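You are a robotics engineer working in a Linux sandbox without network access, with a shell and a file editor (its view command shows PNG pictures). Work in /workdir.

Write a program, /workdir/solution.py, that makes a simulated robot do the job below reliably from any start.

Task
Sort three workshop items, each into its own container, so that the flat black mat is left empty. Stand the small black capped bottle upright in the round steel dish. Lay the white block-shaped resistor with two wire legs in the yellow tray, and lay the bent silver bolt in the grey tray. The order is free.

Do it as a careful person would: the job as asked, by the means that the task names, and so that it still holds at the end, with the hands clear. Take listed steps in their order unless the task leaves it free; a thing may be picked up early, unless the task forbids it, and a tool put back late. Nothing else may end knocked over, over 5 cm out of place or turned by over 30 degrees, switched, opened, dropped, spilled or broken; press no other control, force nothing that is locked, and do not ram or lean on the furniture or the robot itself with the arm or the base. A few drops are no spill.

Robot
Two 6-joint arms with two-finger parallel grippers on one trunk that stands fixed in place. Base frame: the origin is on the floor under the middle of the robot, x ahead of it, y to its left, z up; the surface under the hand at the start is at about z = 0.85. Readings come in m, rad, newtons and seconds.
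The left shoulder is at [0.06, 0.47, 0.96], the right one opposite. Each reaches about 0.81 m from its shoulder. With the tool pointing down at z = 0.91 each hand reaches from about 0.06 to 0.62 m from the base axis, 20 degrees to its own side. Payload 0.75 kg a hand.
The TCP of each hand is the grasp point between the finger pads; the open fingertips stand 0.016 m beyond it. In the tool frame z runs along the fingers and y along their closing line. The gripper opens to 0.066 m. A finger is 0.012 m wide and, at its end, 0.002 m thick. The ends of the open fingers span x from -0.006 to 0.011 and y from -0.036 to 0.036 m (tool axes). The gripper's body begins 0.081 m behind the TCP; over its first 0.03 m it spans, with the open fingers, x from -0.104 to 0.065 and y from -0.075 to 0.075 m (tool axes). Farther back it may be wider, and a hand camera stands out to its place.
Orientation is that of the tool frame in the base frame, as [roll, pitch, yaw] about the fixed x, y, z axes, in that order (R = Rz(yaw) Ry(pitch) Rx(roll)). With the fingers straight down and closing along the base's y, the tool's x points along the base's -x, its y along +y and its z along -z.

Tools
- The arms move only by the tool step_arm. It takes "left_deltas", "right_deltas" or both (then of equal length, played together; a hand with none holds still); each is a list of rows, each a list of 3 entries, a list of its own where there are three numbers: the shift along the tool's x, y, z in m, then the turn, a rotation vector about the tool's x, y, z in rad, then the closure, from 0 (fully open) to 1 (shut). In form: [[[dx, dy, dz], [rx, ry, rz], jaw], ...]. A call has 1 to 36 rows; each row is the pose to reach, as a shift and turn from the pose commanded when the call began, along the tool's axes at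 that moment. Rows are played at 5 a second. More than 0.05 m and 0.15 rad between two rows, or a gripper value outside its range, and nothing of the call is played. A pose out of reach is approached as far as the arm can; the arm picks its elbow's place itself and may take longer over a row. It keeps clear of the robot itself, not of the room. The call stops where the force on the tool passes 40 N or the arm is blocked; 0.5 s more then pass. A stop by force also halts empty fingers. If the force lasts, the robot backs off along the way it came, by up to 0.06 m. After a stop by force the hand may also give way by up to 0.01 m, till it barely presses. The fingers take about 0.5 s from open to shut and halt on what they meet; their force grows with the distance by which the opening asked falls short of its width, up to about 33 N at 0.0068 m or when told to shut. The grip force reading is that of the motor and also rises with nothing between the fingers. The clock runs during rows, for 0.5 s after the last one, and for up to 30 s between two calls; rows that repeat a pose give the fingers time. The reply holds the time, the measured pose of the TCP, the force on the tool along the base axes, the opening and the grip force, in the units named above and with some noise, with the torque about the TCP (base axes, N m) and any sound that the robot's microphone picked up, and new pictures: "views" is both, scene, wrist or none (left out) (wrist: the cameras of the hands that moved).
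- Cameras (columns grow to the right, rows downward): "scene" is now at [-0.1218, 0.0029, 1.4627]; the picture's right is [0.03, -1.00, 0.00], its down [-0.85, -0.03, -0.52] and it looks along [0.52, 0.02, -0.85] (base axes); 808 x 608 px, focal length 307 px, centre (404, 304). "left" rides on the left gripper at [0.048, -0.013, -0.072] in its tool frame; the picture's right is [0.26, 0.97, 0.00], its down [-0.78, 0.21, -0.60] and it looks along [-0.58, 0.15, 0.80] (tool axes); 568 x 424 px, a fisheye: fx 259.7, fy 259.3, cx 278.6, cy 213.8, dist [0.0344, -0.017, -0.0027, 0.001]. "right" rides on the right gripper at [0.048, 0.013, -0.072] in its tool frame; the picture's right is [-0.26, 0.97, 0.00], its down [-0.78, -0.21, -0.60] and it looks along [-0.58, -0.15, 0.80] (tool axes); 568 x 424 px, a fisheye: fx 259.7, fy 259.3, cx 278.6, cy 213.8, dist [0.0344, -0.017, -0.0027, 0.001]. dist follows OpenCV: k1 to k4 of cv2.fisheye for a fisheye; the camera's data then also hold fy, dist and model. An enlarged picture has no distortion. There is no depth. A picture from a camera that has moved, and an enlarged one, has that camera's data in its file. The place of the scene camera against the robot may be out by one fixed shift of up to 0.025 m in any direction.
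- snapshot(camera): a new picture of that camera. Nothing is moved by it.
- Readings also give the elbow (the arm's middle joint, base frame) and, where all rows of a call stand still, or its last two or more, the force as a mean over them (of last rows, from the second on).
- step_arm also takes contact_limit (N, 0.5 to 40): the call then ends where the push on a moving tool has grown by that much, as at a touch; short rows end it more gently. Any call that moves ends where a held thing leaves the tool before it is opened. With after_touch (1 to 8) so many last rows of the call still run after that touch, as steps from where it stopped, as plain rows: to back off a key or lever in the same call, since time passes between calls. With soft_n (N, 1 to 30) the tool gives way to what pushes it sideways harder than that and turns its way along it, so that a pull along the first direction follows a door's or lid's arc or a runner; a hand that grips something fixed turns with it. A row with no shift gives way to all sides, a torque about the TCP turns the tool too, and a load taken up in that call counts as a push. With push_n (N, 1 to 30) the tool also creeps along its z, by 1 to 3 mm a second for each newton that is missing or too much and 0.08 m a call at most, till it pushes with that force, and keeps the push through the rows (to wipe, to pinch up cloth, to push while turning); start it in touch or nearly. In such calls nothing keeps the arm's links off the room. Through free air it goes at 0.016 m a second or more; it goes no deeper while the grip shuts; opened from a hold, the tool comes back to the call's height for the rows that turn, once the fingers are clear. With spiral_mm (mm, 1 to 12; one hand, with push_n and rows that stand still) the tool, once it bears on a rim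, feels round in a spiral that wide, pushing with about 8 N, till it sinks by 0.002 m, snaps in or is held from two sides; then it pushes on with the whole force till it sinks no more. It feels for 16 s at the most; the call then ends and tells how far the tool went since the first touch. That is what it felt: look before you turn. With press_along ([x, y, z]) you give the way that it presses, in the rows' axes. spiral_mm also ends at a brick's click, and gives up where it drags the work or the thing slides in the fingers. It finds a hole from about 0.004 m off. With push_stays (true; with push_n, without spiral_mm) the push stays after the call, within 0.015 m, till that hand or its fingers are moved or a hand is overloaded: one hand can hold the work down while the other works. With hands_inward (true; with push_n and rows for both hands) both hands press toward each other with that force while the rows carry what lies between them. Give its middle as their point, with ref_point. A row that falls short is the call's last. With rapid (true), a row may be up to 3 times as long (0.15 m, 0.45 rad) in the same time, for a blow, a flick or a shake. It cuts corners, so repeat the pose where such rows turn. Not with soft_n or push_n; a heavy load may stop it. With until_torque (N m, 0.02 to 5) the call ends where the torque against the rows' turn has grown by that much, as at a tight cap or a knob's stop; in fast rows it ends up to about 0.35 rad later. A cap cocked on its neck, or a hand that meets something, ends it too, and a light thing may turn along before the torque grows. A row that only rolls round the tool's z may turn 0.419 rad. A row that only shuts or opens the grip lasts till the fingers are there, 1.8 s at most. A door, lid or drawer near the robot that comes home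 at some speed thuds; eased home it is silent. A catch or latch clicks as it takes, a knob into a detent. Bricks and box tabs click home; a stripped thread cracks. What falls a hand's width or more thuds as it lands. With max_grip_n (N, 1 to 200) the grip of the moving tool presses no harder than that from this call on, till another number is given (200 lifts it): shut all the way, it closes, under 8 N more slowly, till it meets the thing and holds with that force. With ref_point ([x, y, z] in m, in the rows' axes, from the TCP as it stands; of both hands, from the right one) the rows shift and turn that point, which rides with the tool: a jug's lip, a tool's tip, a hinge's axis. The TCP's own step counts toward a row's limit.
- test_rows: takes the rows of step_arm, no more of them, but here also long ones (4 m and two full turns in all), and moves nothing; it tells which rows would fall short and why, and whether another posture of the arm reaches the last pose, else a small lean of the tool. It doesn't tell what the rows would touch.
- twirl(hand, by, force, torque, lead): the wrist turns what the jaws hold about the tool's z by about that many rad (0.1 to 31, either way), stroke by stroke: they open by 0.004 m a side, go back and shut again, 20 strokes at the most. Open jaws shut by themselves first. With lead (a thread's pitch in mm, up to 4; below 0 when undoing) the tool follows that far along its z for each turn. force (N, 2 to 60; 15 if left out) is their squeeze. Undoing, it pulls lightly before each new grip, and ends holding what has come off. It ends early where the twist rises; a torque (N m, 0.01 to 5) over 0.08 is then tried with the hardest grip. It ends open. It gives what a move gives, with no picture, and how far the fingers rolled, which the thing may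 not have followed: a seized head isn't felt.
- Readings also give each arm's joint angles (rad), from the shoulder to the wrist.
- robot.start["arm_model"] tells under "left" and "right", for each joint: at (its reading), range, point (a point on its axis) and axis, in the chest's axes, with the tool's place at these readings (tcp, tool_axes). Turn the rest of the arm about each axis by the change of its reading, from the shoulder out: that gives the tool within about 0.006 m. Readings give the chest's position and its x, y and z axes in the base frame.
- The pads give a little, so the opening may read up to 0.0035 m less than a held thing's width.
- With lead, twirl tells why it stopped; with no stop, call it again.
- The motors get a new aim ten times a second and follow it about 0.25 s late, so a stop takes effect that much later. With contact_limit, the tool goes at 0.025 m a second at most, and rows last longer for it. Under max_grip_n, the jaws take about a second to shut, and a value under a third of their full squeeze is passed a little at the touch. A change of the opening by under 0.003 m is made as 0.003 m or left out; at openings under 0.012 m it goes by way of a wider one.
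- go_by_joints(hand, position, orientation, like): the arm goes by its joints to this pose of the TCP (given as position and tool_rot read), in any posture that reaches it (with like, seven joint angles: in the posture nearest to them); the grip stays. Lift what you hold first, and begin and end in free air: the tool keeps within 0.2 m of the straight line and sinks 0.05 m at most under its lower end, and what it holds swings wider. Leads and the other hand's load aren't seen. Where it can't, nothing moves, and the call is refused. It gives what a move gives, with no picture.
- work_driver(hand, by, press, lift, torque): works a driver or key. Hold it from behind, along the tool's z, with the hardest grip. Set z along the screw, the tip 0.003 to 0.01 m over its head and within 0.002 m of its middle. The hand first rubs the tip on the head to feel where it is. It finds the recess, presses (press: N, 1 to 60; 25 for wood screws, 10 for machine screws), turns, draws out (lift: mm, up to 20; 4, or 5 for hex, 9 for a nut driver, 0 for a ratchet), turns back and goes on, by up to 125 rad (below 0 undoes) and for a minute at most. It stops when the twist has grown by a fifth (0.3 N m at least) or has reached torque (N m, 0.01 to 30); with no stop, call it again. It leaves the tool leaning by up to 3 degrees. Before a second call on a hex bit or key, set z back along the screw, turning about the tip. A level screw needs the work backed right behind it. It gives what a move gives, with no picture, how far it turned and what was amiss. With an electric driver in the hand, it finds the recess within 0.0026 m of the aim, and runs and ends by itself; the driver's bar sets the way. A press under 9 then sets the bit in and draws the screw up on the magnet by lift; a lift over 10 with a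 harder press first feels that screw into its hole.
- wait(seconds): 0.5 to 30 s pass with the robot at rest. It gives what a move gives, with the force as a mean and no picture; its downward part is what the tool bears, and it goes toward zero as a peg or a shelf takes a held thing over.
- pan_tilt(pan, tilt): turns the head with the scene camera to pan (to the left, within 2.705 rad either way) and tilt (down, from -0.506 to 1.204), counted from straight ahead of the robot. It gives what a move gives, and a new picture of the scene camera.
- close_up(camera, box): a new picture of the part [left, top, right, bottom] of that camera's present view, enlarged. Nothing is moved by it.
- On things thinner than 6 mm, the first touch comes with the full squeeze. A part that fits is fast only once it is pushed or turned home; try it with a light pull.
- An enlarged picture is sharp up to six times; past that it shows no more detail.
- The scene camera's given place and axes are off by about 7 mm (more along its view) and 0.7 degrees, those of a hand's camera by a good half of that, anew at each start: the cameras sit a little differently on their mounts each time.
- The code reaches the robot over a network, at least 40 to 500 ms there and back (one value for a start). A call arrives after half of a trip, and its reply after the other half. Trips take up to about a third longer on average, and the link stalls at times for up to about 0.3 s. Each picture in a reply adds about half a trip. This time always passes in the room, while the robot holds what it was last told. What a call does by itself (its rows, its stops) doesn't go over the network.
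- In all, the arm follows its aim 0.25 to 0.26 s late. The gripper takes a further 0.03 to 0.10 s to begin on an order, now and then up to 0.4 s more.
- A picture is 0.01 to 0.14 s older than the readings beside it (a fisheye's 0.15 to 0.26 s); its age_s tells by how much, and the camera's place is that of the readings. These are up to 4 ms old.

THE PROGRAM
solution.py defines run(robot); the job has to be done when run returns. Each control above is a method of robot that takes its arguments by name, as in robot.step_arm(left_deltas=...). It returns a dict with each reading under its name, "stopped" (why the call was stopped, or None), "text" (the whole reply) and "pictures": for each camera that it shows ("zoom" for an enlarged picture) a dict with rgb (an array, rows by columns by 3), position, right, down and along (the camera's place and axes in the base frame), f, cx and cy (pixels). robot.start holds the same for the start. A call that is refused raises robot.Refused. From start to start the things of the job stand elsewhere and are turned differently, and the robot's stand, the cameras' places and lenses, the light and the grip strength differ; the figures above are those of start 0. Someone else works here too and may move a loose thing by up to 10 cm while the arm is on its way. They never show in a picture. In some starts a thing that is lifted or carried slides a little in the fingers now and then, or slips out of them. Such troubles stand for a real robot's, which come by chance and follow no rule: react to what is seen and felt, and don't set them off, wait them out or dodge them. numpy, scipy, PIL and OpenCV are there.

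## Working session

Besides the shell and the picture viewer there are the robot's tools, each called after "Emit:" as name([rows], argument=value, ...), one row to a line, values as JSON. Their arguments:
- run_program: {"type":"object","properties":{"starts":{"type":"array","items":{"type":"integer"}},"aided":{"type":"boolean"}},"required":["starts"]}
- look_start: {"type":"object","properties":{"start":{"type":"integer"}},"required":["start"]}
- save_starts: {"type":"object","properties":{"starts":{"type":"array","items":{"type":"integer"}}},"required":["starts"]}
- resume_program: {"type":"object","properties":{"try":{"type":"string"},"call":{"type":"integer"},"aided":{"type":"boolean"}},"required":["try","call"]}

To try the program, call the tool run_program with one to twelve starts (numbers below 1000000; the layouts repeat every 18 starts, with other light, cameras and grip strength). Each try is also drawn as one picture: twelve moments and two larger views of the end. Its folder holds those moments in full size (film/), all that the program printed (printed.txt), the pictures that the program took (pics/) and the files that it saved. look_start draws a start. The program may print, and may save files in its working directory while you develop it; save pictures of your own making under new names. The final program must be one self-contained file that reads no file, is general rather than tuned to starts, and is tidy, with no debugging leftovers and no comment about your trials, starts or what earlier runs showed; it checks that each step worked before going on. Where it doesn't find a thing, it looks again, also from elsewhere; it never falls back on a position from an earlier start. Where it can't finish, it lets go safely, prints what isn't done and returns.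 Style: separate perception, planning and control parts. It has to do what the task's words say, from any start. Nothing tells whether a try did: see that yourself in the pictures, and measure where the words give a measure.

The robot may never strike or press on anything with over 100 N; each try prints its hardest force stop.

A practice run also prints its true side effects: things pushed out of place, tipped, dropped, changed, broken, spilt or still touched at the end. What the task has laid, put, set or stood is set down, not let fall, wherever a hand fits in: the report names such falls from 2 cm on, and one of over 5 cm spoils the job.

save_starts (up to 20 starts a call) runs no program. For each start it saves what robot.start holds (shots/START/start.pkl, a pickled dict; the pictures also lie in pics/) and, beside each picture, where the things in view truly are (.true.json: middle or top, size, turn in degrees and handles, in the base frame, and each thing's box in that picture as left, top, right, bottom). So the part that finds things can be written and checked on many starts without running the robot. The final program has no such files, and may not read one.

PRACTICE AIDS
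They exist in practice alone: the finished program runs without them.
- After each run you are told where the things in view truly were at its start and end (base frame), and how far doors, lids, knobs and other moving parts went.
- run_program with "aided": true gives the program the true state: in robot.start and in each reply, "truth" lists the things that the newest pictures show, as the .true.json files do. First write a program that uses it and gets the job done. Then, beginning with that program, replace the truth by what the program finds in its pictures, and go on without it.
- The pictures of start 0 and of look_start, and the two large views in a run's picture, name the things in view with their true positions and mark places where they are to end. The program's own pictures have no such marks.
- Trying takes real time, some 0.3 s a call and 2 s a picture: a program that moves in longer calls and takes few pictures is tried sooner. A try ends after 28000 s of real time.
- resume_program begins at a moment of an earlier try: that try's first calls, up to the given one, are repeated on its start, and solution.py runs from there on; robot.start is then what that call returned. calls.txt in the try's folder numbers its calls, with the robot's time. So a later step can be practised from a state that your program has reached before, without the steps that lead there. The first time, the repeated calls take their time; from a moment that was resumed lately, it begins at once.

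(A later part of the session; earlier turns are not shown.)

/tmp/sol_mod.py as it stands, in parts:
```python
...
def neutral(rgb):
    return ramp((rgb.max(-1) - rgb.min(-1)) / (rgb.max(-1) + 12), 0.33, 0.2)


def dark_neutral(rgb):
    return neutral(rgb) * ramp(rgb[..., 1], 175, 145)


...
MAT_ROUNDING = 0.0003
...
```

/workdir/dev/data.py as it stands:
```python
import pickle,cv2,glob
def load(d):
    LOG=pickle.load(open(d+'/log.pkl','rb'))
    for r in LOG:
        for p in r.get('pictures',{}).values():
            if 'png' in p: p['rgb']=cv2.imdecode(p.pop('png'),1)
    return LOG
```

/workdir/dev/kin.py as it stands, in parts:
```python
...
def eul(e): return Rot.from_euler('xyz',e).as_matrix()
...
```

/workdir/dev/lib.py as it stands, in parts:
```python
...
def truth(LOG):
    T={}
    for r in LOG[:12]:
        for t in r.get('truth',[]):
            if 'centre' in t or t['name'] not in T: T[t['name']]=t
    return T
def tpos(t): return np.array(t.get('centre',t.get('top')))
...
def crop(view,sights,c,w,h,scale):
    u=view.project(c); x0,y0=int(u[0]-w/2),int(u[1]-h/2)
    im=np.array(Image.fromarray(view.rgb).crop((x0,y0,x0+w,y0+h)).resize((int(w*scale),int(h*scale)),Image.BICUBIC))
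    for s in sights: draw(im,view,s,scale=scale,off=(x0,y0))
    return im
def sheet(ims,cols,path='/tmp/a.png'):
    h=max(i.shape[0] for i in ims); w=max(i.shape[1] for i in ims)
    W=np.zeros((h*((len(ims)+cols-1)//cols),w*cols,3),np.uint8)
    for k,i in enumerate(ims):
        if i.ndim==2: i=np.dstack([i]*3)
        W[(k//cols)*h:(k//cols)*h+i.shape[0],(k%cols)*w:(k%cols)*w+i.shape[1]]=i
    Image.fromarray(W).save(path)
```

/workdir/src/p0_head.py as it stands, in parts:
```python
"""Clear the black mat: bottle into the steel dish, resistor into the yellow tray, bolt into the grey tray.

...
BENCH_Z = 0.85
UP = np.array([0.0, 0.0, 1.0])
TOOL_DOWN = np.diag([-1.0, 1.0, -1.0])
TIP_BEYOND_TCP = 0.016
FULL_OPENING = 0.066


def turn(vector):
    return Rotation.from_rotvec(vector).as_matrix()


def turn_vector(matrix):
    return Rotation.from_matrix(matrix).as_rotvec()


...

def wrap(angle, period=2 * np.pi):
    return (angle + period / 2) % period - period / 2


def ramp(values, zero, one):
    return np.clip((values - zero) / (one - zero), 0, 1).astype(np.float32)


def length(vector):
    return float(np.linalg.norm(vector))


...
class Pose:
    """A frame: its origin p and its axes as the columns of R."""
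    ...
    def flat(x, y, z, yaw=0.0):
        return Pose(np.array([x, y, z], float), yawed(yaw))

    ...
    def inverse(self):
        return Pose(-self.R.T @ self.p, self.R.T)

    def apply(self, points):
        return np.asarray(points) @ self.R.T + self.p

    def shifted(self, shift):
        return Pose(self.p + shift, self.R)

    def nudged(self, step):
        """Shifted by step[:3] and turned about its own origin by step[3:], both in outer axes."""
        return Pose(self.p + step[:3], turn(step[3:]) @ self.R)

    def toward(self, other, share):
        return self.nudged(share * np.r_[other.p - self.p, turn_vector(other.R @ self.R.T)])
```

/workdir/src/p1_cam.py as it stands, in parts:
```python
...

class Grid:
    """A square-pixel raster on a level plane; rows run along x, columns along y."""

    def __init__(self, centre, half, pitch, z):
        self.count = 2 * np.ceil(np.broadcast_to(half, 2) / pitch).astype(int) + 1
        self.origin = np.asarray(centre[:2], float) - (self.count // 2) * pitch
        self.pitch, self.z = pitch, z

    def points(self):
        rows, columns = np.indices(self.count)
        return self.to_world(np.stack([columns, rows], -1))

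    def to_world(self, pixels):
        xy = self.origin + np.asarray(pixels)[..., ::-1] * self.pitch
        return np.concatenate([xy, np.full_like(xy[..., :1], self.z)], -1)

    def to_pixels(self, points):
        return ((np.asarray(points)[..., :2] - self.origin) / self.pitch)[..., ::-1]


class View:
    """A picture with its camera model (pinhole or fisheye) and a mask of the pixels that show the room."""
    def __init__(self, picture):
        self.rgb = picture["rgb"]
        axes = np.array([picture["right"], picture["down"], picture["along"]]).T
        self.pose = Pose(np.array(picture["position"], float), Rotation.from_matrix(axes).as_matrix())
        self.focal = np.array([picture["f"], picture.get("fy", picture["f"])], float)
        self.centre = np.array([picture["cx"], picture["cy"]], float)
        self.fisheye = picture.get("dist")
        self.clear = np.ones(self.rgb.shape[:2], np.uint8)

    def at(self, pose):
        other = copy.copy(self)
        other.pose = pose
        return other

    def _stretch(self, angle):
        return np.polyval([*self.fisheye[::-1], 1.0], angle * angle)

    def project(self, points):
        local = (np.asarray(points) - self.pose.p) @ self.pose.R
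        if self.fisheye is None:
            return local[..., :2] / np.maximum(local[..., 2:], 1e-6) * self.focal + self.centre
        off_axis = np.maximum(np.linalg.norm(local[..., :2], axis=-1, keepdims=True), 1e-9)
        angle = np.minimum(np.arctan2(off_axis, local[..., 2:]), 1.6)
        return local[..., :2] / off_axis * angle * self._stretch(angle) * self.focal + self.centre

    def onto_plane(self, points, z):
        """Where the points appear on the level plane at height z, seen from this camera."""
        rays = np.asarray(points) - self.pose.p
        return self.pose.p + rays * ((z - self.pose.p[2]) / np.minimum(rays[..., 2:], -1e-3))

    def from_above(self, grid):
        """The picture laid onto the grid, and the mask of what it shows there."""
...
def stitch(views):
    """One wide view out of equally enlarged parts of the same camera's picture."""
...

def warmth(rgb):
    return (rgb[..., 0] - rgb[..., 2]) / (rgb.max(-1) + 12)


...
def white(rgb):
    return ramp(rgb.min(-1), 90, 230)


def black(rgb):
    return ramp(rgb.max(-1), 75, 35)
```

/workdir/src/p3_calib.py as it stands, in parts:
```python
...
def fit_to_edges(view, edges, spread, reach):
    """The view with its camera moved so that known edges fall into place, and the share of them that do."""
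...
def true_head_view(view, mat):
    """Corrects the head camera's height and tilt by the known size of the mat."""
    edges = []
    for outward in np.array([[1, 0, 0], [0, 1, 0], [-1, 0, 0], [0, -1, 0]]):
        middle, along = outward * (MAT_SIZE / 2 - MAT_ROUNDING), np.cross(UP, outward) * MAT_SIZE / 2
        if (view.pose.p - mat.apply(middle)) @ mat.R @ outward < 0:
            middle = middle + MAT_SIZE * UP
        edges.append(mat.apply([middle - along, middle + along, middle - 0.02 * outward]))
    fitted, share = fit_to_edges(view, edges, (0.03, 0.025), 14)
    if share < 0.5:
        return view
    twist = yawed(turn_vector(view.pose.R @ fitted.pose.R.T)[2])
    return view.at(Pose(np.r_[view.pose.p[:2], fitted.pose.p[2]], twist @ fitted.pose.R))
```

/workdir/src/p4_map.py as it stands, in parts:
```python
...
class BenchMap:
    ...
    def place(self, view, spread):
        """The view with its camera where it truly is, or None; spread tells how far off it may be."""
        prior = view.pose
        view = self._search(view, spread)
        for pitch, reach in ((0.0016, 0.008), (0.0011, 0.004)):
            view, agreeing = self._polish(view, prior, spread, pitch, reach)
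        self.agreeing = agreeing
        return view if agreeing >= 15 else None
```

View /tmp/a.png

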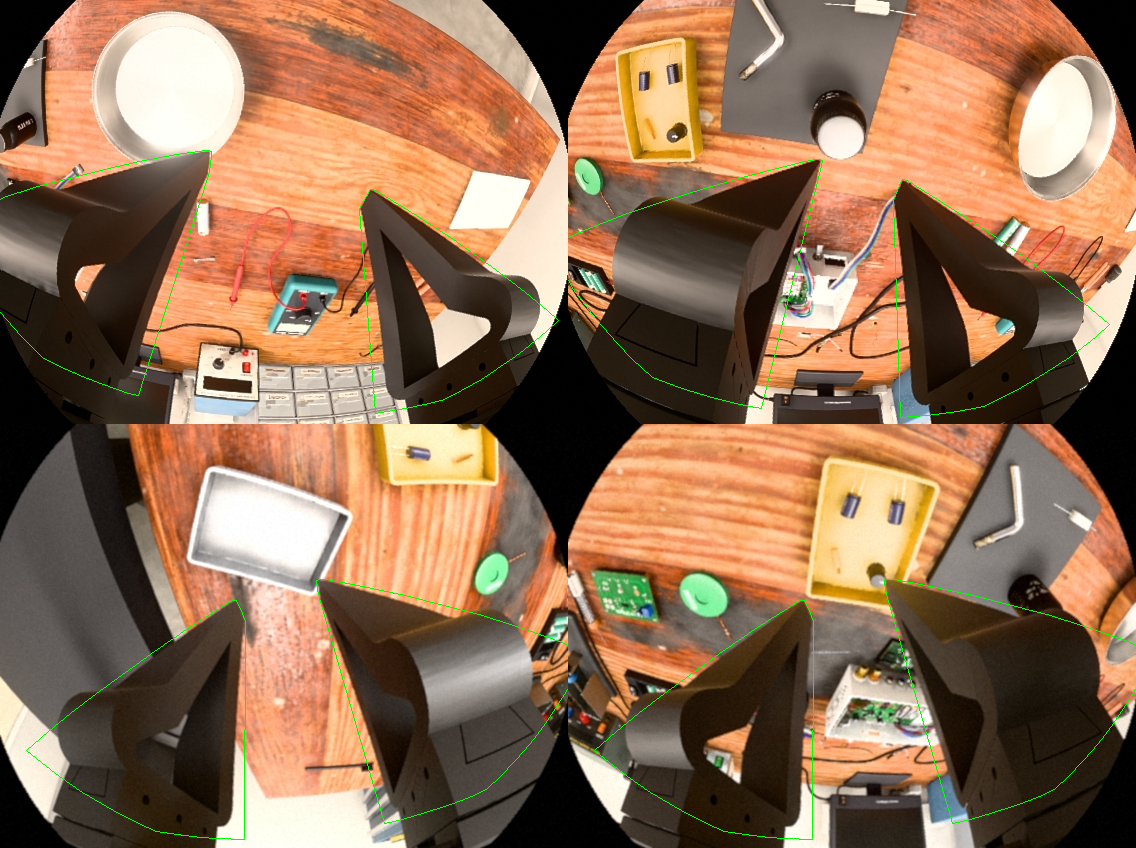

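```bash
cd /workdir/src && cp -r ../src /tmp/src_bak1 && python - <<'E'
import re
def sub(f,a,b):
    s=open(f).read(); assert s.count(a)==1,(f,a,s.count(a)); open(f,'w').write(s.replace(a,b))
sub('p0_head.py','''TIP_BEYOND_TCP = 0.016
FULL_OPENING = 0.066
''','''FULL_OPENING = 0.066
FINGERTIP = np.array([0.0037, 0.0, 0.016])


class Trouble(Exception):
    """A step did not work; the job goes on from a fresh look at the bench."""
''')
sub('p0_head.py','''def wrap(''','''def pitched(angle):
    return turn([0.0, angle, 0.0])


def wrap(''')
sub('p0_head.py','''    def nudged(''','''    def raised(self, height):
        return self.shifted(height * UP)

    def nudged(''')
sub('p0_head.py','''    def toward(self, other, share):
        return self.nudged(share * np.r_[other.p - self.p, turn_vector(other.R @ self.R.T)])
''','''    def distance(self, other):
        return length(other.p - self.p)

    def angle(self, other):
        return length(turn_vector(other.R @ self.R.T))
''')
sub('p1_cam.py','''        self.clear = np.ones(self.rgb.shape[:2], np.uint8)

''','''        self.clear = np.ones(self.rgb.shape[:2], np.uint8)
        if self.fisheye is not None:
            off_axis = np.linalg.norm((np.indices(self.clear.shape[::-1]).T - self.centre) / self.focal, axis=-1)
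            self.clear[off_axis > FISHEYE_FIELD] = 0

''')
sub('p1_cam.py','''class Grid:''','''FISHEYE_FIELD = 1.08


class Grid:''')
sub('p1_cam.py','''    def _stretch(self, angle):
        return np.polyval([*self.fisheye[::-1], 1.0], angle * angle)

''','''    def covered_by(self, parts, margin=0):
        """The mask of the pixels that the convex parts hide, widened by so many pixels."""
        mask = np.zeros_like(self.clear)
        for part in parts:
            pixels = np.clip(self.project(part), -4000, 4000)
            cv2.fillConvexPoly(mask, cv2.convexHull(np.rint(pixels).astype(np.int32)), 1)
        return grow(mask, margin) if margin else mask

    def without(self, parts, margin=2):
        other = copy.copy(self)
        other.clear = self.clear & ~self.covered_by(parts, margin)
        return other

''')
sub('p1_cam.py','''        return local[..., :2] / off_axis * angle * self._stretch(angle) * self.focal + self.centre
''','''        stretch = np.polyval([*self.fisheye[::-1], 1.0], angle * angle)
        return local[..., :2] / off_axis * angle * stretch * self.focal + self.centre

    def sample(self, image, points):
        """The values of an image of this view's size at the pixels that show a raster of points."""
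        return cv2.remap(image, self.project(points).astype(np.float32), None, cv2.INTER_LINEAR).astype(np.float32)
''')
sub('p1_cam.py','''def warmth(rgb):''','''def disc(radius):
    size = 2 * max(1, round(radius)) + 1
    return cv2.getStructuringElement(cv2.MORPH_ELLIPSE, (size, size))


def grow(mask, pixels):
    return cv2.dilate(mask, disc(pixels))


def warmth(rgb):''')
sub('p1_cam.py','''    return ramp(rgb.min(-1), 90, 230)''','''    return ramp(rgb.min(-1), 70, 230)''')
sub('p1_cam.py','''    return ramp(rgb.max(-1), 75, 35)''','''    return ramp(np.log(rgb.max(-1) + 1), np.log(130), np.log(30))''')
sub('p4_map.py','''        self.agreeing = agreeing
''','')
E
cat > p2_shape.py <<'E'
# ---------------------------------------------------------------------------------------------------
# Perception: the things of the job
# ---------------------------------------------------------------------------------------------------

def block(size_x, size_y, bottom, top, corner=0.0):
    """Corner points of an upright block whose upright edges are rounded."""
    angles = np.linspace(0, 2 * np.pi, 24, endpoint=False) + np.pi / 24
    round_ = np.c_[np.cos(angles), np.sin(angles)]
    ring = np.sign(round_) * (np.array([size_x, size_y]) / 2 - corner) + corner * round_
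    return np.vstack([np.c_[ring, np.full(len(ring), z)] for z in (bottom, top)])


def rod(start, end, radius):
    """Points on the two rims of a round rod."""
    start, end = np.array(start, float), np.array(end, float)
    across = np.linalg.svd([end - start])[2][1:]
    angles = np.linspace(0, 2 * np.pi, 20, endpoint=False)
    ring = radius * np.c_[np.cos(angles), np.sin(angles)] @ across
    return np.vstack([start + ring, end + ring])


def cylinder(radius, bottom, top):
    return block(2 * radius, 2 * radius, bottom, top, radius)


def filled(part, steps=5):
    """The part's points, and more along the lines from its first half to its second."""
    return np.linspace(*np.split(part, 2), steps).reshape(-1, 3)


@dataclass(eq=False)
class Shape:
    """A thing at rest, as convex parts in a frame whose origin lies on its support."""
    parts: list
    colour: object         # picture -> 0..1, high on the thing and low around it
    period: float          # turn after which it looks the same; 0 for a round thing
    border: float          # width of the surroundings that it is compared with
    sure: float            # score from which a match counts
    slim: float = 0.0      # patches of its colour that are wider than this are background
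    faces: list = None     # the parts that show its colour, if not all do
    blanks: tuple = ()     # parts in front that lack the colour
    sites: tuple = ()      # places for the fingertips, which close along a site's y
    righted: Pose = None   # its frame as it is to be set down, if it has fallen over

    @property
    def height(self):
        return max(part[:, 2].max() for part in self.parts)

    @property
    def radius(self):
        return max(np.linalg.norm(part[:, :2], axis=1).max() for part in self.parts)


@dataclass
class Sighting:
    shape: Shape
    pose: Pose
    score: float

    @property
    def parts(self):
        return [self.pose.apply(part) for part in self.shape.parts]

    @property
    def certainty(self):
        return self.score / self.shape.sure


@dataclass(eq=False)
class Holder:
    """The mat or a container: things rest on its floor, a block whose top is the floor's surface."""
    name: str
    shape: Shape
    floor: np.ndarray

    @property
    def floor_z(self):
        return BENCH_Z + self.floor[:, 2].max()


@dataclass(eq=False)
class Item:
    """A thing to be sorted; its first shape is the one in which it stands or lies at the start."""
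    name: str
    shapes: tuple
    home: Holder
    width: float           # between the fingers
    opening: float         # of the fingers as they come down around it


MAT_SIZE = np.array([0.14, 0.118, 0.009])
MAT_BLOCK = block(*MAT_SIZE[:2], 0, MAT_SIZE[2])
MAT = Holder("black mat", Shape([MAT_BLOCK], dark_neutral, np.pi, 0.012, 0.35), MAT_BLOCK)

TRAY_BLOCK, TRAY_FLOOR = block(0.1, 0.07, 0, 0.02, 0.005), block(0.092, 0.062, 0, 0.002, 0.003)
YELLOW_TRAY = Holder("yellow tray", Shape([TRAY_BLOCK], yellow, np.pi, 0.008, 0.4), TRAY_FLOOR)
GREY_TRAY = Holder("grey tray", Shape([TRAY_BLOCK], light_neutral, np.pi, 0.008, 0.5), TRAY_FLOOR)
DISH = Holder("steel dish", Shape([cylinder(0.074, 0, 0.042)], light_neutral, 0, 0.01, 0.45,
                                  faces=[cylinder(0.074, 0.04, 0.042)]), cylinder(0.056, 0, 0.004))
CONTAINERS = (DISH, YELLOW_TRAY, GREY_TRAY)


def bottle_shapes():
    radius, height, neck = 0.018, 0.059, 0.043
    body = np.vstack([cylinder(radius, 0, 0.035), cylinder(0.013, 0, neck)])
    cap = cylinder(0.0137, neck, height)
    standing = Shape([body, cap], black, 0, 0.005, 0.25, slim=0.06, blanks=(cylinder(0.0137, height, height),),
                     sites=tuple(Pose.flat(0, 0, 0.016, yaw) for yaw in np.arange(0, np.pi, np.pi / 12)))
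    righted = Pose(np.array([-0.024, 0, radius]), pitched(np.pi / 2))
    lying = Shape([righted.apply(body), righted.apply(cap)], black, 2 * np.pi, 0.005, 0.25, slim=0.06,
                  sites=(Pose.flat(0, 0, 0.008),), righted=righted)
    return standing, lying


def resistor_shapes():
    legs = rod((-0.0325, 0, 0.002), (0.0325, 0, 0.002), 0.0006)
    return (Shape([block(0.023, 0.009, 0, 0.009), legs], white, np.pi, 0.004, 0.25, slim=0.02,
                  faces=[block(0.023, 0.009, 0.007, 0.009), legs], sites=(Pose.flat(0, 0, 0),)),)


def bolt_shapes():
    """The bolt lying on either side."""
    radius, shapes = 0.0038, []
    for side in (1, -1):
        plain, bend, thread = np.array([[-0.0335, -0.013, radius], [0.003, 0.014, radius],
                                        [0.0325, -0.013, radius]]) * [side, 1, 1]
        legs = [(end - bend) / length(end - bend) for end in (plain, thread)]
        sites = tuple(Pose.flat(*(bend + 0.018 * leg)[:2], 0, np.arctan2(leg[1], leg[0])) for leg in legs)
        shapes.append(Shape([rod(bend, plain, radius), rod(bend, thread, radius)], white, 2 * np.pi, 0.004, 0.22,
                            slim=0.016, sites=sites,
                            faces=[rod(bend, plain, 0.003), rod(bend, thread - 0.008 * legs[1], 0.003)]))
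    return tuple(shapes)


BOTTLE = Item("bottle", bottle_shapes(), DISH, 0.036, 0.062)
BOLT = Item("bolt", bolt_shapes(), GREY_TRAY, 0.0075, 0.024)
RESISTOR = Item("resistor", resistor_shapes(), YELLOW_TRAY, 0.009, 0.026)
ITEMS = (BOTTLE, BOLT, RESISTOR)


def finger_parts(opening):
    """The two fingers in the tool frame; each is given by its section at three heights."""
    sections = ((0.016, (-0.0015, 0.009), (0.0, 0.0022)), (-0.012, (-0.0115, 0.0145), (0.0024, 0.014)),
                (-0.07, (-0.036, 0.027), (0.005, 0.044)))
    corners = np.array([list(itertools.product(xs, ys, [z])) for z, xs, ys in sections])
    finger = np.vstack([np.linspace(a, b, 8).reshape(-1, 3) for a, b in itertools.pairwise(corners)])
    return [(finger + [0, opening / 2, 0]) * [1, side, 1] for side in (-1, 1)]


GRIPPER_BODY = np.array(list(itertools.product(np.linspace(-0.104, 0.075, 8), np.linspace(-0.075, 0.075, 7),
                                               (-0.081, -0.111))))


def gripper_points(opening):
    return np.vstack([*finger_parts(opening), GRIPPER_BODY])


# ---------------------------------------------------------------------------------------------------
# Perception: finding things by their outlines
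# ---------------------------------------------------------------------------------------------------

def silhouette(view, shape, pose, grid):
    """The thing's coloured faces as this view would show them when laid onto the grid, from 0 to 1."""
    fine = 3
    mask = np.zeros(grid.count * fine, np.uint8)
    for parts, value in ((shape.faces or shape.parts, 255), (shape.blanks, 0)):
        for part in parts:
            pixels = (grid.to_pixels(view.onto_plane(pose.apply(part), grid.z)) + 0.5) * fine - 0.5
            cv2.fillConvexPoly(mask, cv2.convexHull(np.rint(pixels * 16).astype(np.int32)), value, shift=4)
    return cv2.resize(mask, tuple(grid.count[::-1]), interpolation=cv2.INTER_AREA).astype(np.float32) / 255


def peak_offset(before, middle, after):
    """Where a parabola through three neighbouring values has its top, from the middle one."""
    return np.clip(0.5 * (after - before) / np.maximum(2 * middle - before - after, 1e-9), -0.5, 0.5)


def match_outline(view, shape, centre, half, yaws, pitch):
    """The best places for the shape within half of the centre: its colour inside less its colour around it."""
    z = centre[2] + shape.height / 2
    corners = np.vstack([view.onto_plane(Pose.flat(*centre, yaw).apply(np.vstack(shape.parts)), z) for yaw in yaws])
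    stencil = Grid(centre, np.minimum(np.abs(corners - centre)[:, :2].max(0), 0.15) + shape.border, pitch, z)
    search = Grid(centre, half, pitch, centre[2])
    rgb, clear = view.from_above(Grid(centre, (search.count // 2 + stencil.count // 2 - 0.5) * pitch, pitch, z))
    colour = shape.colour(rgb) * clear
    if shape.slim:
        colour = cv2.morphologyEx(colour, cv2.MORPH_TOPHAT, disc(shape.slim / 2 / pitch))

    def mean_under(mask):
        seen = cv2.matchTemplate(clear, mask, cv2.TM_CCORR) / mask.sum()
        return cv2.matchTemplate(colour, mask, cv2.TM_CCORR) / mask.sum() / np.maximum(seen, 0.3), seen

    scores = []
    for yaw in yaws:
        inside = silhouette(view, shape, Pose.flat(*centre, yaw), stencil)
        around = grow(inside, shape.border / pitch) - inside
        (within, seen), (without, seen_around) = mean_under(inside), mean_under(around)
        scores.append((within - without) * ramp(np.minimum(seen, seen_around), 0.2, 0.5))
    scores = np.array(scores)
    padded = np.pad(scores, 1, mode="reflect" if min(scores.shape) > 1 else "edge")
    while scores.max() > 0:
        index = np.array(np.unravel_index(scores.argmax(), scores.shape))
        exact = index + [peak_offset(*(padded[tuple(index + 1 + k * axis)] for k in (-1, 0, 1)))
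                         for axis in np.eye(3, dtype=int)]
        yaw = np.interp(exact[0], np.arange(len(yaws)), yaws)
        yield Sighting(shape, Pose.flat(*search.to_world(exact[:0:-1]), yaw), float(scores.max()))
        apart = np.linalg.norm(search.points() - search.to_world(index[:0:-1]), axis=-1)
        scores[:, apart < 0.7 * shape.radius] = 0


def sharpen(view, sighting):
    """The same thing, placed as exactly as the view allows."""
    shape = sighting.shape
    pitch = np.clip(shape.radius / 70, 0.0005, 0.001)
    for half, step in ((0.012, 0.06), (0.004, 0.02)):
        yaws = sighting.pose.yaw + step * np.arange(-3, 4) if shape.period else [0.0]
        sighting = next(match_outline(view, shape, sighting.pose.p, half, yaws, pitch), replace(sighting, score=0.0))
    return sighting


def candidates(view, shape, centre, half, count=3):
    """The best sightings of the shape, resting at the centre's height and within half of it."""
    yaws = np.arange(0, shape.period, 0.13) if shape.period else [0.0]
    rough = match_outline(view, shape, np.asarray(centre, float), half, yaws,
                          np.clip(shape.radius / 24, 0.0012, 0.004))
    return [sharpen(view, sighting) for sighting in itertools.islice(rough, count)]


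def surest(sightings):
    """The best of the sightings, or None if it isn't good enough."""
    best = max(sightings, key=lambda sighting: sighting.certainty, default=None)
    return best if best and best.certainty >= 1 else None


E
python - <<'E'
def sub(f,a,b):
    s=open(f).read(); assert s.count(a)==1,(f,a,s.count(a)); open(f,'w').write(s.replace(a,b))
sub('p3_calib.py','outward * (MAT_SIZE / 2 - MAT_ROUNDING)','outward * MAT_SIZE / 2')
open('p3_calib.py','a').write('''def finger_edges(opening):
    """The straight edges near the two fingertips, in the tool frame."""
    edges = []
    for side in (-1, 1):
        front, back, back_root, outer, outer_root = (np.array(
            [[8.64, -0.11, 16], [-1.21, -0.11, 16], [-11.13, 2.62, -12], [8.64, 1.86, 16], [12.68, 10.61, -4]]
        ) / 1000 + [0, opening / 2, 0]) * [1, side, 1]
        dark = (front + back + back_root + outer_root) / 4
        edges += [(front, back, dark), (back, back_root, dark), (outer, outer_root, dark)]
    return edges


def fit_mount(view, opening):
    """Where a hand camera sits on its tool, from a view of the fingers placed in the tool frame; or None."""
    edges = finger_edges(opening)
    points = np.vstack([np.linspace(start, end, 10)[1:-1] for start, end, _ in edges])
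    normals = []
    for start, end, dark in map(view.project, map(np.array, edges)):
        normal = (end - start)[::-1] * [1, -1] / length(end - start)
        normals += [normal * np.sign((start - dark) @ normal)] * 8
    shifts = np.array(list(itertools.product(np.linspace(-0.009, 0.009, 19), repeat=3)))
    pixels = view.project(points - shifts[:, None])
    darkness = ramp(cv2.GaussianBlur(view.rgb.max(2).astype(np.float32), (0, 0), 1.5), 150, 70)
    inner, outer = (cv2.remap(darkness, (pixels + step * np.array(normals)).astype(np.float32), None,
                              cv2.INTER_LINEAR, borderMode=cv2.BORDER_REPLICATE) for step in (-4, 4))
    rough = view.at(view.pose.shifted(shifts[(inner - outer).mean(1).argmax()]))
    fitted, share = fit_to_edges(rough, edges, (0.004, 0.006), 10)
    return fitted.pose if share > 0.65 else None


''')
E
cat > ../dev/t9.py <<'E'
from lib import *
from kin import eul
MO=pickle.load(open('/tmp/mounts.pkl','rb'))
for d in sorted(glob.glob('../runs/004*')):
    LOG=load(d); T=truth(LOG); t0=time.time()
    v0=stitch([View(r['pictures']['zoom']) for r in LOG if r.get('tag')=='tile'])
    find=lambda v,sh,c,h: max(candidates(v,sh,c,h),key=lambda s:s.score)
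    m=find(v0,MAT.shape,(0.38,0,0.85),(0.22,0.55))
    v=true_head_view(v0,m.pose)
    o=d[-7:]+f' dz {(v.pose.p-v0.pose.p)[2]*1e3:.1f} rot {np.degrees(turn_vector(v.pose.R@v0.pose.R.T))}'; S=[];A=[];B=[]
    for n,sh in(('new carbon filter',MAT),('dish',DISH),('parts tray',YELLOW_TRAY),('scrap tray',GREY_TRAY)):
        s=find(v,sh.shape,(0.38,0,0.85),(0.22,0.55)); S.append(s); A.append(s.pose.p[:2]); B.append(tpos(T[n])[:2])
    A=np.array(A[1:])@[1,1j];B=np.array(B[1:])@[1,1j]; k=np.vdot(B-B.mean(),A-A.mean())/np.vdot(B-B.mean(),B-B.mean())
    o+=f' scale {abs(k):.4f} yaw {np.degrees(np.angle(k)):.2f}'
    def tru(n):
        z=(tpos(T[n])[:2]@[1,1j]-B.mean())*k+A.mean(); return np.array([z.real,z.imag])
    c=S[0].pose.p+[0,0,0.009]; vv=v; alt=''
    for it in ITEMS:
        C=[sorted(candidates(vv,sh,c,0.075),key=lambda s:-s.score) for sh in it.shapes]
        S.append(C[0][0]); vv=vv.without(C[0][0].parts,4); alt+=f' {it.name} {[[round(s.score,2) for s in c] for c in C]}'
    for n,s in zip(['new carbon filter','dish','parts tray','scrap tray','flux bottle','bent bolt','power resistor'],S):
        o+=f" | {s.score:.2f} {((s.pose.p[:2]-tru(n))*1e3).round(1)} {np.degrees(wrap(s.pose.yaw-np.angle(k)-np.radians(T[n]['yaw']),np.pi/2)) if s.shape.period else 0:.1f}"
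    print(o); print('   ',alt)
    for i,r in enumerate(LOG):
        if r.get('tag')=='fingzoom' and LOG[i-1][r['hand']+'_opening']>0.06:
            h=r['hand']; q=LOG[i-1]; tool=Pose(np.array(q[h+'_position']),eul(q[h+'_tool_rot'])); w=View(r['pictures']['zoom'])
            M=fit_mount(w.at(tool.inverse()@w.pose),q[h+'_opening'])
            print('    ',h,None if M is None else ((M.inverse().apply(FINGERTIP)-MO[d,h].inverse().apply(FINGERTIP))*1e3,np.degrees(M.angle(MO[d,h])).round(2)),end='')
    print()
E
cd ../dev && python t9.py
```

```text
start20 dz -24.9 rot [-0.04 -0.86 -0.  ] scale 0.9986 yaw 0.36 | 0.80 [5.3 0.1] -0.5 | 0.85 [0.1 0. ] 0.0 | 0.91 [-0.2 -0. ] 0.0 | 0.83 [0.2 0. ] 0.2 | 0.61 [ 0.7 -0.5] 0.0 | 0.55 [3.4 2.3] 2.8 | 0.74 [-0.4 -0. ] -0.3
     bottle [[0.61, 0.6, 0.59], [0.51, 0.49, 0.45]] bolt [[0.55, 0.36, 0.21], [0.44, 0.35, 0.23]] resistor [[0.74, 0.3, 0.15]]
     left (array([-0.02, -0.01,  0.04]), np.float64(0.09))     right (array([-0.01, -0.03, -0.  ]), np.float64(0.08))
start21 dz -14.1 rot [ 0.66 -0.86 -0.  ] scale 1.0018 yaw 0.07 | 0.80 [4.6 0.3] -0.7 | 0.90 [0.  0.1] 0.0 | 0.89 [-0.2  0. ] -0.0 | 0.84 [ 0.2 -0.1] 0.2 | 0.65 [-0.4 -0.2] 0.0 | 0.59 [2.5 2.7] 2.1 | 0.55 [-1.4  0. ] -0.1
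     bottle [[0.65, 0.64, 0.64], [0.56, 0.51, 0.51]] bolt [[0.59, 0.32, 0.25], [0.49, 0.31, 0.28]] resistor [[0.55, 0.23, 0.15]]
     left (array([ 0.02, -0.04, -0.  ]), np.float64(0.07))     right (array([-0.03, -0.03, -0.01]), np.float64(0.08))
start26 dz -7.4 rot [ 0.29 -0.48 -0.  ] scale 1.0039 yaw 0.16 | 0.80 [3.7 0.1] -0.0 | 0.89 [-0.1 -0.1] 0.0 | 0.90 [-0.4 -0. ] -0.5 | 0.82 [0.5 0.1] -0.2 | 0.64 [ 0.4 -0.5] 0.0 | 0.60 [2.7 2.6] 3.2 | 0.59 [-0.5 -0.5] 0.2
     bottle [[0.64, 0.64, 0.63], [0.56, 0.51, 0.5]] bolt [[0.6, 0.35, 0.24], [0.5, 0.34, 0.24]] resistor [[0.59, 0.33, 0.12]]
     left (array([ 0.02, -0.03, -0.  ]), np.float64(0.05))     right (array([-0.03, -0.03, -0.04]), np.float64(0.13))
start27 dz -21.7 rot [-0.75 -0.73 -0.  ] scale 1.0025 yaw 0.41 | 0.83 [4.4 0.1] -1.0 | 0.89 [-0.3 -0.2] 0.0 | 0.88 [ 0.9 -0.6] 0.0 | 0.88 [-0.6  0.9] -0.3 | 0.65 [ 0.3 -0.1] 0.0 | 0.57 [3.1 2.7] 1.7 | 0.61 [-1.2  0.3] -0.3
     bottle [[0.65, 0.65, 0.64], [0.55, 0.51, 0.47]] bolt [[0.57, 0.34, 0.25], [0.49, 0.32, 0.26]] resistor [[0.61, 0.34, 0.16]]
     left (array([ 0.04, -0.03, -0.03]), np.float64(0.13))     right (array([-0.  , -0.04,  0.02]), np.float64(0.07))
start30 dz -9.9 rot [ 0.05  0.27 -0.  ] scale 0.9934 yaw -0.05 | 0.82 [ 1.7 -1.1] 0.3 | 0.82 [-1.4 -0.4] 0.0 | 0.86 [ 2.7 -1.7] 1.3 | 0.62 [-1.4  2. ] -2.5 | 0.61 [ 0.8 -1.2] 0.0 | 0.63 [3.6 0.7] 3.1 | 0.67 [-0.9 -1.9] 0.4
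     bottle [[0.61, 0.6, 0.6], [0.52, 0.45, 0.45]] bolt [[0.63, 0.4, 0.25], [0.52, 0.39, 0.23]] resistor [[0.67, 0.32, 0.22]]
     left (array([-0.01, -0.03,  0.02]), np.float64(0.07))     right (array([ 0.01, -0.02,  0.02]), np.float64(0.05))
start33 dz -35.4 rot [-0.12 -1.14  0.  ] scale 1.0014 yaw 0.32 | 0.79 [ 5.4 -0.2] -0.4 | 0.76 [-0.2 -0.1] 0.0 | 0.91 [ 0.5 -0.1] 0.4 | 0.85 [-0.3  0.2] -0.0 | 0.64 [ 0.3 -0.7] 0.0 | 0.56 [3.3 2. ] 1.8 | 0.71 [-0.8 -0.3] -0.0
     bottle [[0.64, 0.64, 0.62], [0.57, 0.51, 0.5]] bolt [[0.56, 0.38, 0.24], [0.45, 0.36, 0.23]] resistor [[0.71, 0.16, 0.15]]
     left (array([ 0.01, -0.03, -0.  ]), np.float64(0.09))     right (array([-0.02, -0.02, -0.01]), np.float64(0.07))
start35 dz -21.2 rot [ 0.41 -0.27  0.  ] scale 0.9993 yaw 0.18 | 0.83 [3.5 0. ] -0.3 | 0.87 [-0.1 -0.1] 0.0 | 0.91 [ 0.4 -0.3] 0.4 | 0.87 [-0.3  0.4] 0.3 | 0.64 [ 0.3 -0.6] 0.0 | 0.61 [3.3 1.9] 2.0 | 0.51 [-0.3 -0.2] -0.1
     bottle [[0.64, 0.64, 0.64], [0.54, 0.49, 0.47]] bolt [[0.61, 0.36, 0.2], [0.51, 0.36, 0.35]] resistor [[0.51, 0.29, 0.14]]
     left (array([ 0.03, -0.04, -0.02]), np.float64(0.06))     right (array([ 0.02, -0.03,  0.04]), np.float64(0.1))
```

```bash
cd /workdir/dev && cat > t10.py <<'E'
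from lib import *
ims=[]
for d in ['../runs/004_start30','../runs/004_start33']:
    LOG=load(d); T=truth(LOG); t0=time.time()
    v0=stitch([View(r['pictures']['zoom']) for r in LOG if r.get('tag')=='tile'])
    find=lambda v,sh,c,h: max(candidates(v,sh,c,h),key=lambda s:s.score)
    m=find(v0,MAT.shape,(0.38,0,0.85),(0.22,0.55))
    v=true_head_view(v0,m.pose)
    S=[find(v,sh.shape,(0.38,0,0.85),(0.22,0.55)) for sh in (MAT,DISH,YELLOW_TRAY,GREY_TRAY)]
    ims+=[crop(v,S,S[0].pose.p,240,200,2.5),crop(v,S,S[3].pose.p,160,133,3.75)]
    print(v.focal,v.rgb.shape)
sheet(ims,2)
E
python t10.py
```

```text
[1491. 1491.] (608, 2303, 3)
[1496.2 1496.2] (608, 2303, 3)
```

View /tmp/a.png

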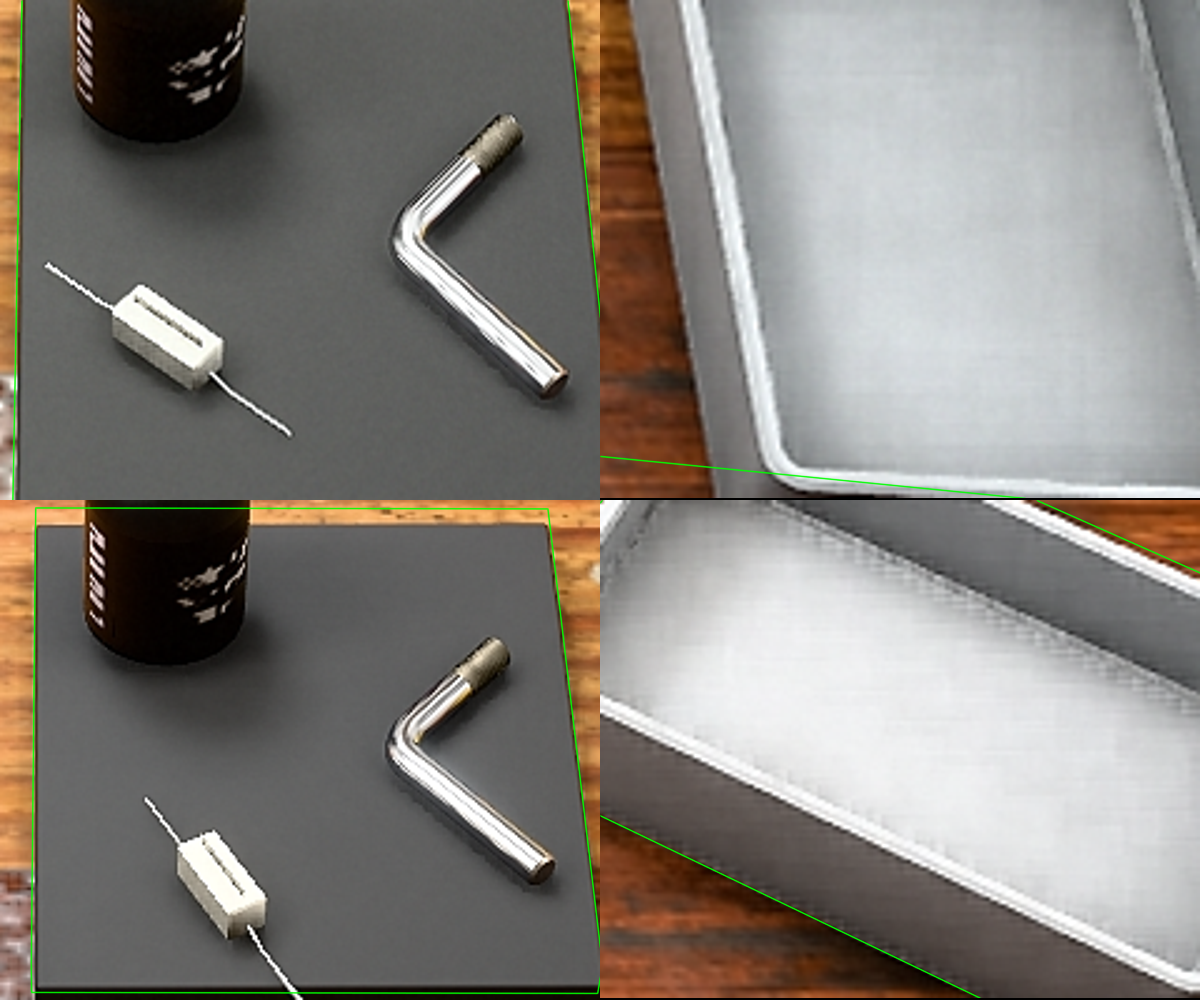

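```bash
cd /workdir/dev && python - <<'E'
def sub(f,a,b):
    s=open(f).read(); assert s.count(a)==1,(f,a,s.count(a)); open(f,'w').write(s.replace(a,b))
sub('../src/p1_cam.py','return neutral(rgb) * ramp(rgb[..., 1], 175, 145)','return np.maximum(neutral(rgb) * ramp(rgb[..., 1], 175, 145), ramp(rgb.max(-1), 60, 35))')
E
cat > t11.py <<'E'
from lib import *
import sol_mod
D=[]
for d in sorted(glob.glob('../runs/004*')):
    LOG=load(d); T=truth(LOG)
    v0=stitch([View(r['pictures']['zoom']) for r in LOG if r.get('tag')=='tile'])
    m=surest(candidates(v0,MAT.shape,(0.38,0,0.85),(0.22,0.55))); D.append((v0,m))
    g=surest(candidates(v0,GREY_TRAY.shape,(0.38,0,0.85),(0.22,0.55))); print(d,'grey tray rows up to',v0.project(g.parts[0])[:,1].max().round(),'of',v0.rgb.shape[0], 'mat',m.score)
for dx in (-0.001,-0.0005,0,0.0005,0.001):
    sol_mod.MAT_SIZE=np.array([0.14+dx,0.118,0.009]); R=[]
    for v0,m in D:
        v=true_head_view(v0,m.pose); R.append(np.r_[(v.pose.p-v0.pose.p)[2]*1e3,np.degrees(turn_vector(v.pose.R@v0.pose.R.T))[:2]])
    print(dx,np.mean(R,0),np.std(R,0))
E
python t11.py
```

```text
../runs/004_start20 grey tray rows up to 413.0 of 608 mat 0.8170379996299744
../runs/004_start21 grey tray rows up to 470.0 of 608 mat 0.8480402827262878
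../runs/004_start26 grey tray rows up to 388.0 of 608 mat 0.8543097376823425
../runs/004_start27 grey tray rows up to 488.0 of 608 mat 0.7978888750076294
../runs/004_start30 grey tray rows up to 540.0 of 608 mat 0.8063520193099976
../runs/004_start33 grey tray rows up to 358.0 of 608 mat 0.7529786229133606
../runs/004_start35 grey tray rows up to 608.0 of 608 mat 0.7868744134902954
-0.001 [-14.84   0.12  -0.07] [8.86 0.4  0.48]
-0.0005 [-17.08   0.11  -0.33] [8.92 0.39 0.46]
0 [-19.3    0.11  -0.59] [8.94 0.38 0.43]
0.0005 [-21.49   0.11  -0.84] [9.01 0.37 0.41]
0.001 [-23.68   0.1   -1.09] [9.05 0.38 0.39]
```

```bash
cd /workdir/dev && sed -i "s/ims+=\[crop(v,S,S\[0\].*/ims+=[crop(v,S,S[3].pose.p,400,330,1.3),crop(v,S,S[1].pose.p,400,330,1.3)]/" t10.py && python t10.py
```

```text
[1491. 1491.] (608, 2303, 3)
[1496.2 1496.2] (608, 2303, 3)
```

View /tmp/a.png

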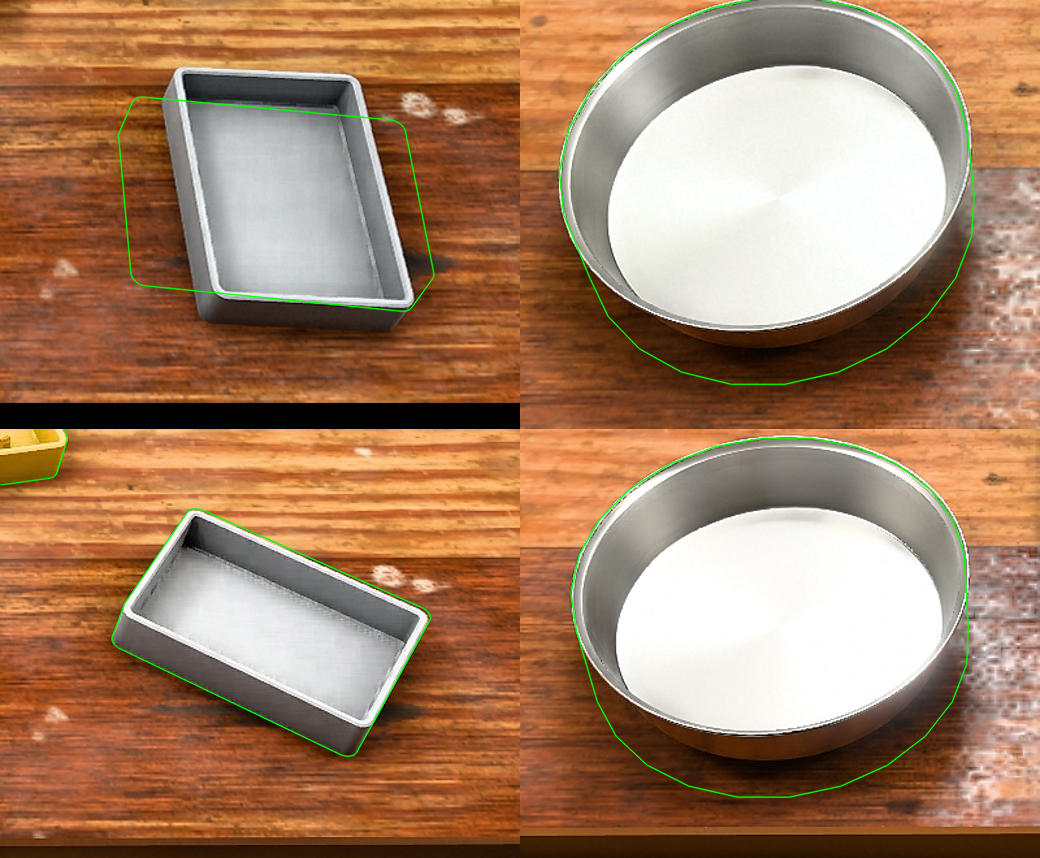

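```bash
cd /workdir/dev && cat > t12.py <<'E'
from lib import *
d='../runs/004_start30'
LOG=load(d); T=truth(LOG)
v0=stitch([View(r['pictures']['zoom']) for r in LOG if r.get('tag')=='tile'])
sh=GREY_TRAY.shape
print(T['scrap tray'])
for s in itertools.islice(match_outline(v0,sh,np.array([0.38,0,0.85]),(0.22,0.55),np.arange(0,np.pi,0.13),0.0025),5):
    t=sharpen(v0,s); print(s.pose.p*1e3,s.pose.yaw,s.score,'->',t.pose.p*1e3,t.pose.yaw,t.score)
g=Grid((0.28,-0.29),0.09,0.0005,0.86); rgb,cl=v0.from_above(g)
sheet([rgb.astype(np.uint8),(sh.colour(rgb)*255).astype(np.uint8),cl.astype(np.uint8)*255],3)
E
python t12.py
```

```text
{'name': 'scrap tray', 'centre': [0.274, -0.293, 0.86], 'size': [0.1, 0.07, 0.02], 'yaw': -4.0, 'tilt': 0, 'foot_top_z': [0.85, 0.87]}
[ 281.98 -284.3   850.  ] 1.5159313344955445 0.6513457298278809 -> [ 282.88 -283.1   850.  ] 1.3914229953289032 0.6053609251976013
[598.2    3.34 850.  ] 1.6526873886585236 0.4799337387084961 -> [603.11   2.88 850.  ] 1.6042927962541582 0.466732919216156
[385.86 -61.01 850.  ] 0.0 0.47456470131874084 -> [384.7  -60.32 850.  ] 0.015216286703944204 0.46929731965065
[600.  -68.3 850. ] 2.0505958132445814 0.46293365955352783 -> [605.72 -67.91 850.  ] 2.0152265135943894 0.5312495827674866
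[341.23 -46.03 850.  ] 1.5722272416204217 0.3994859755039215 -> [341.04 -45.8  850.  ] 1.5809156063944105 0.408626914024353
```

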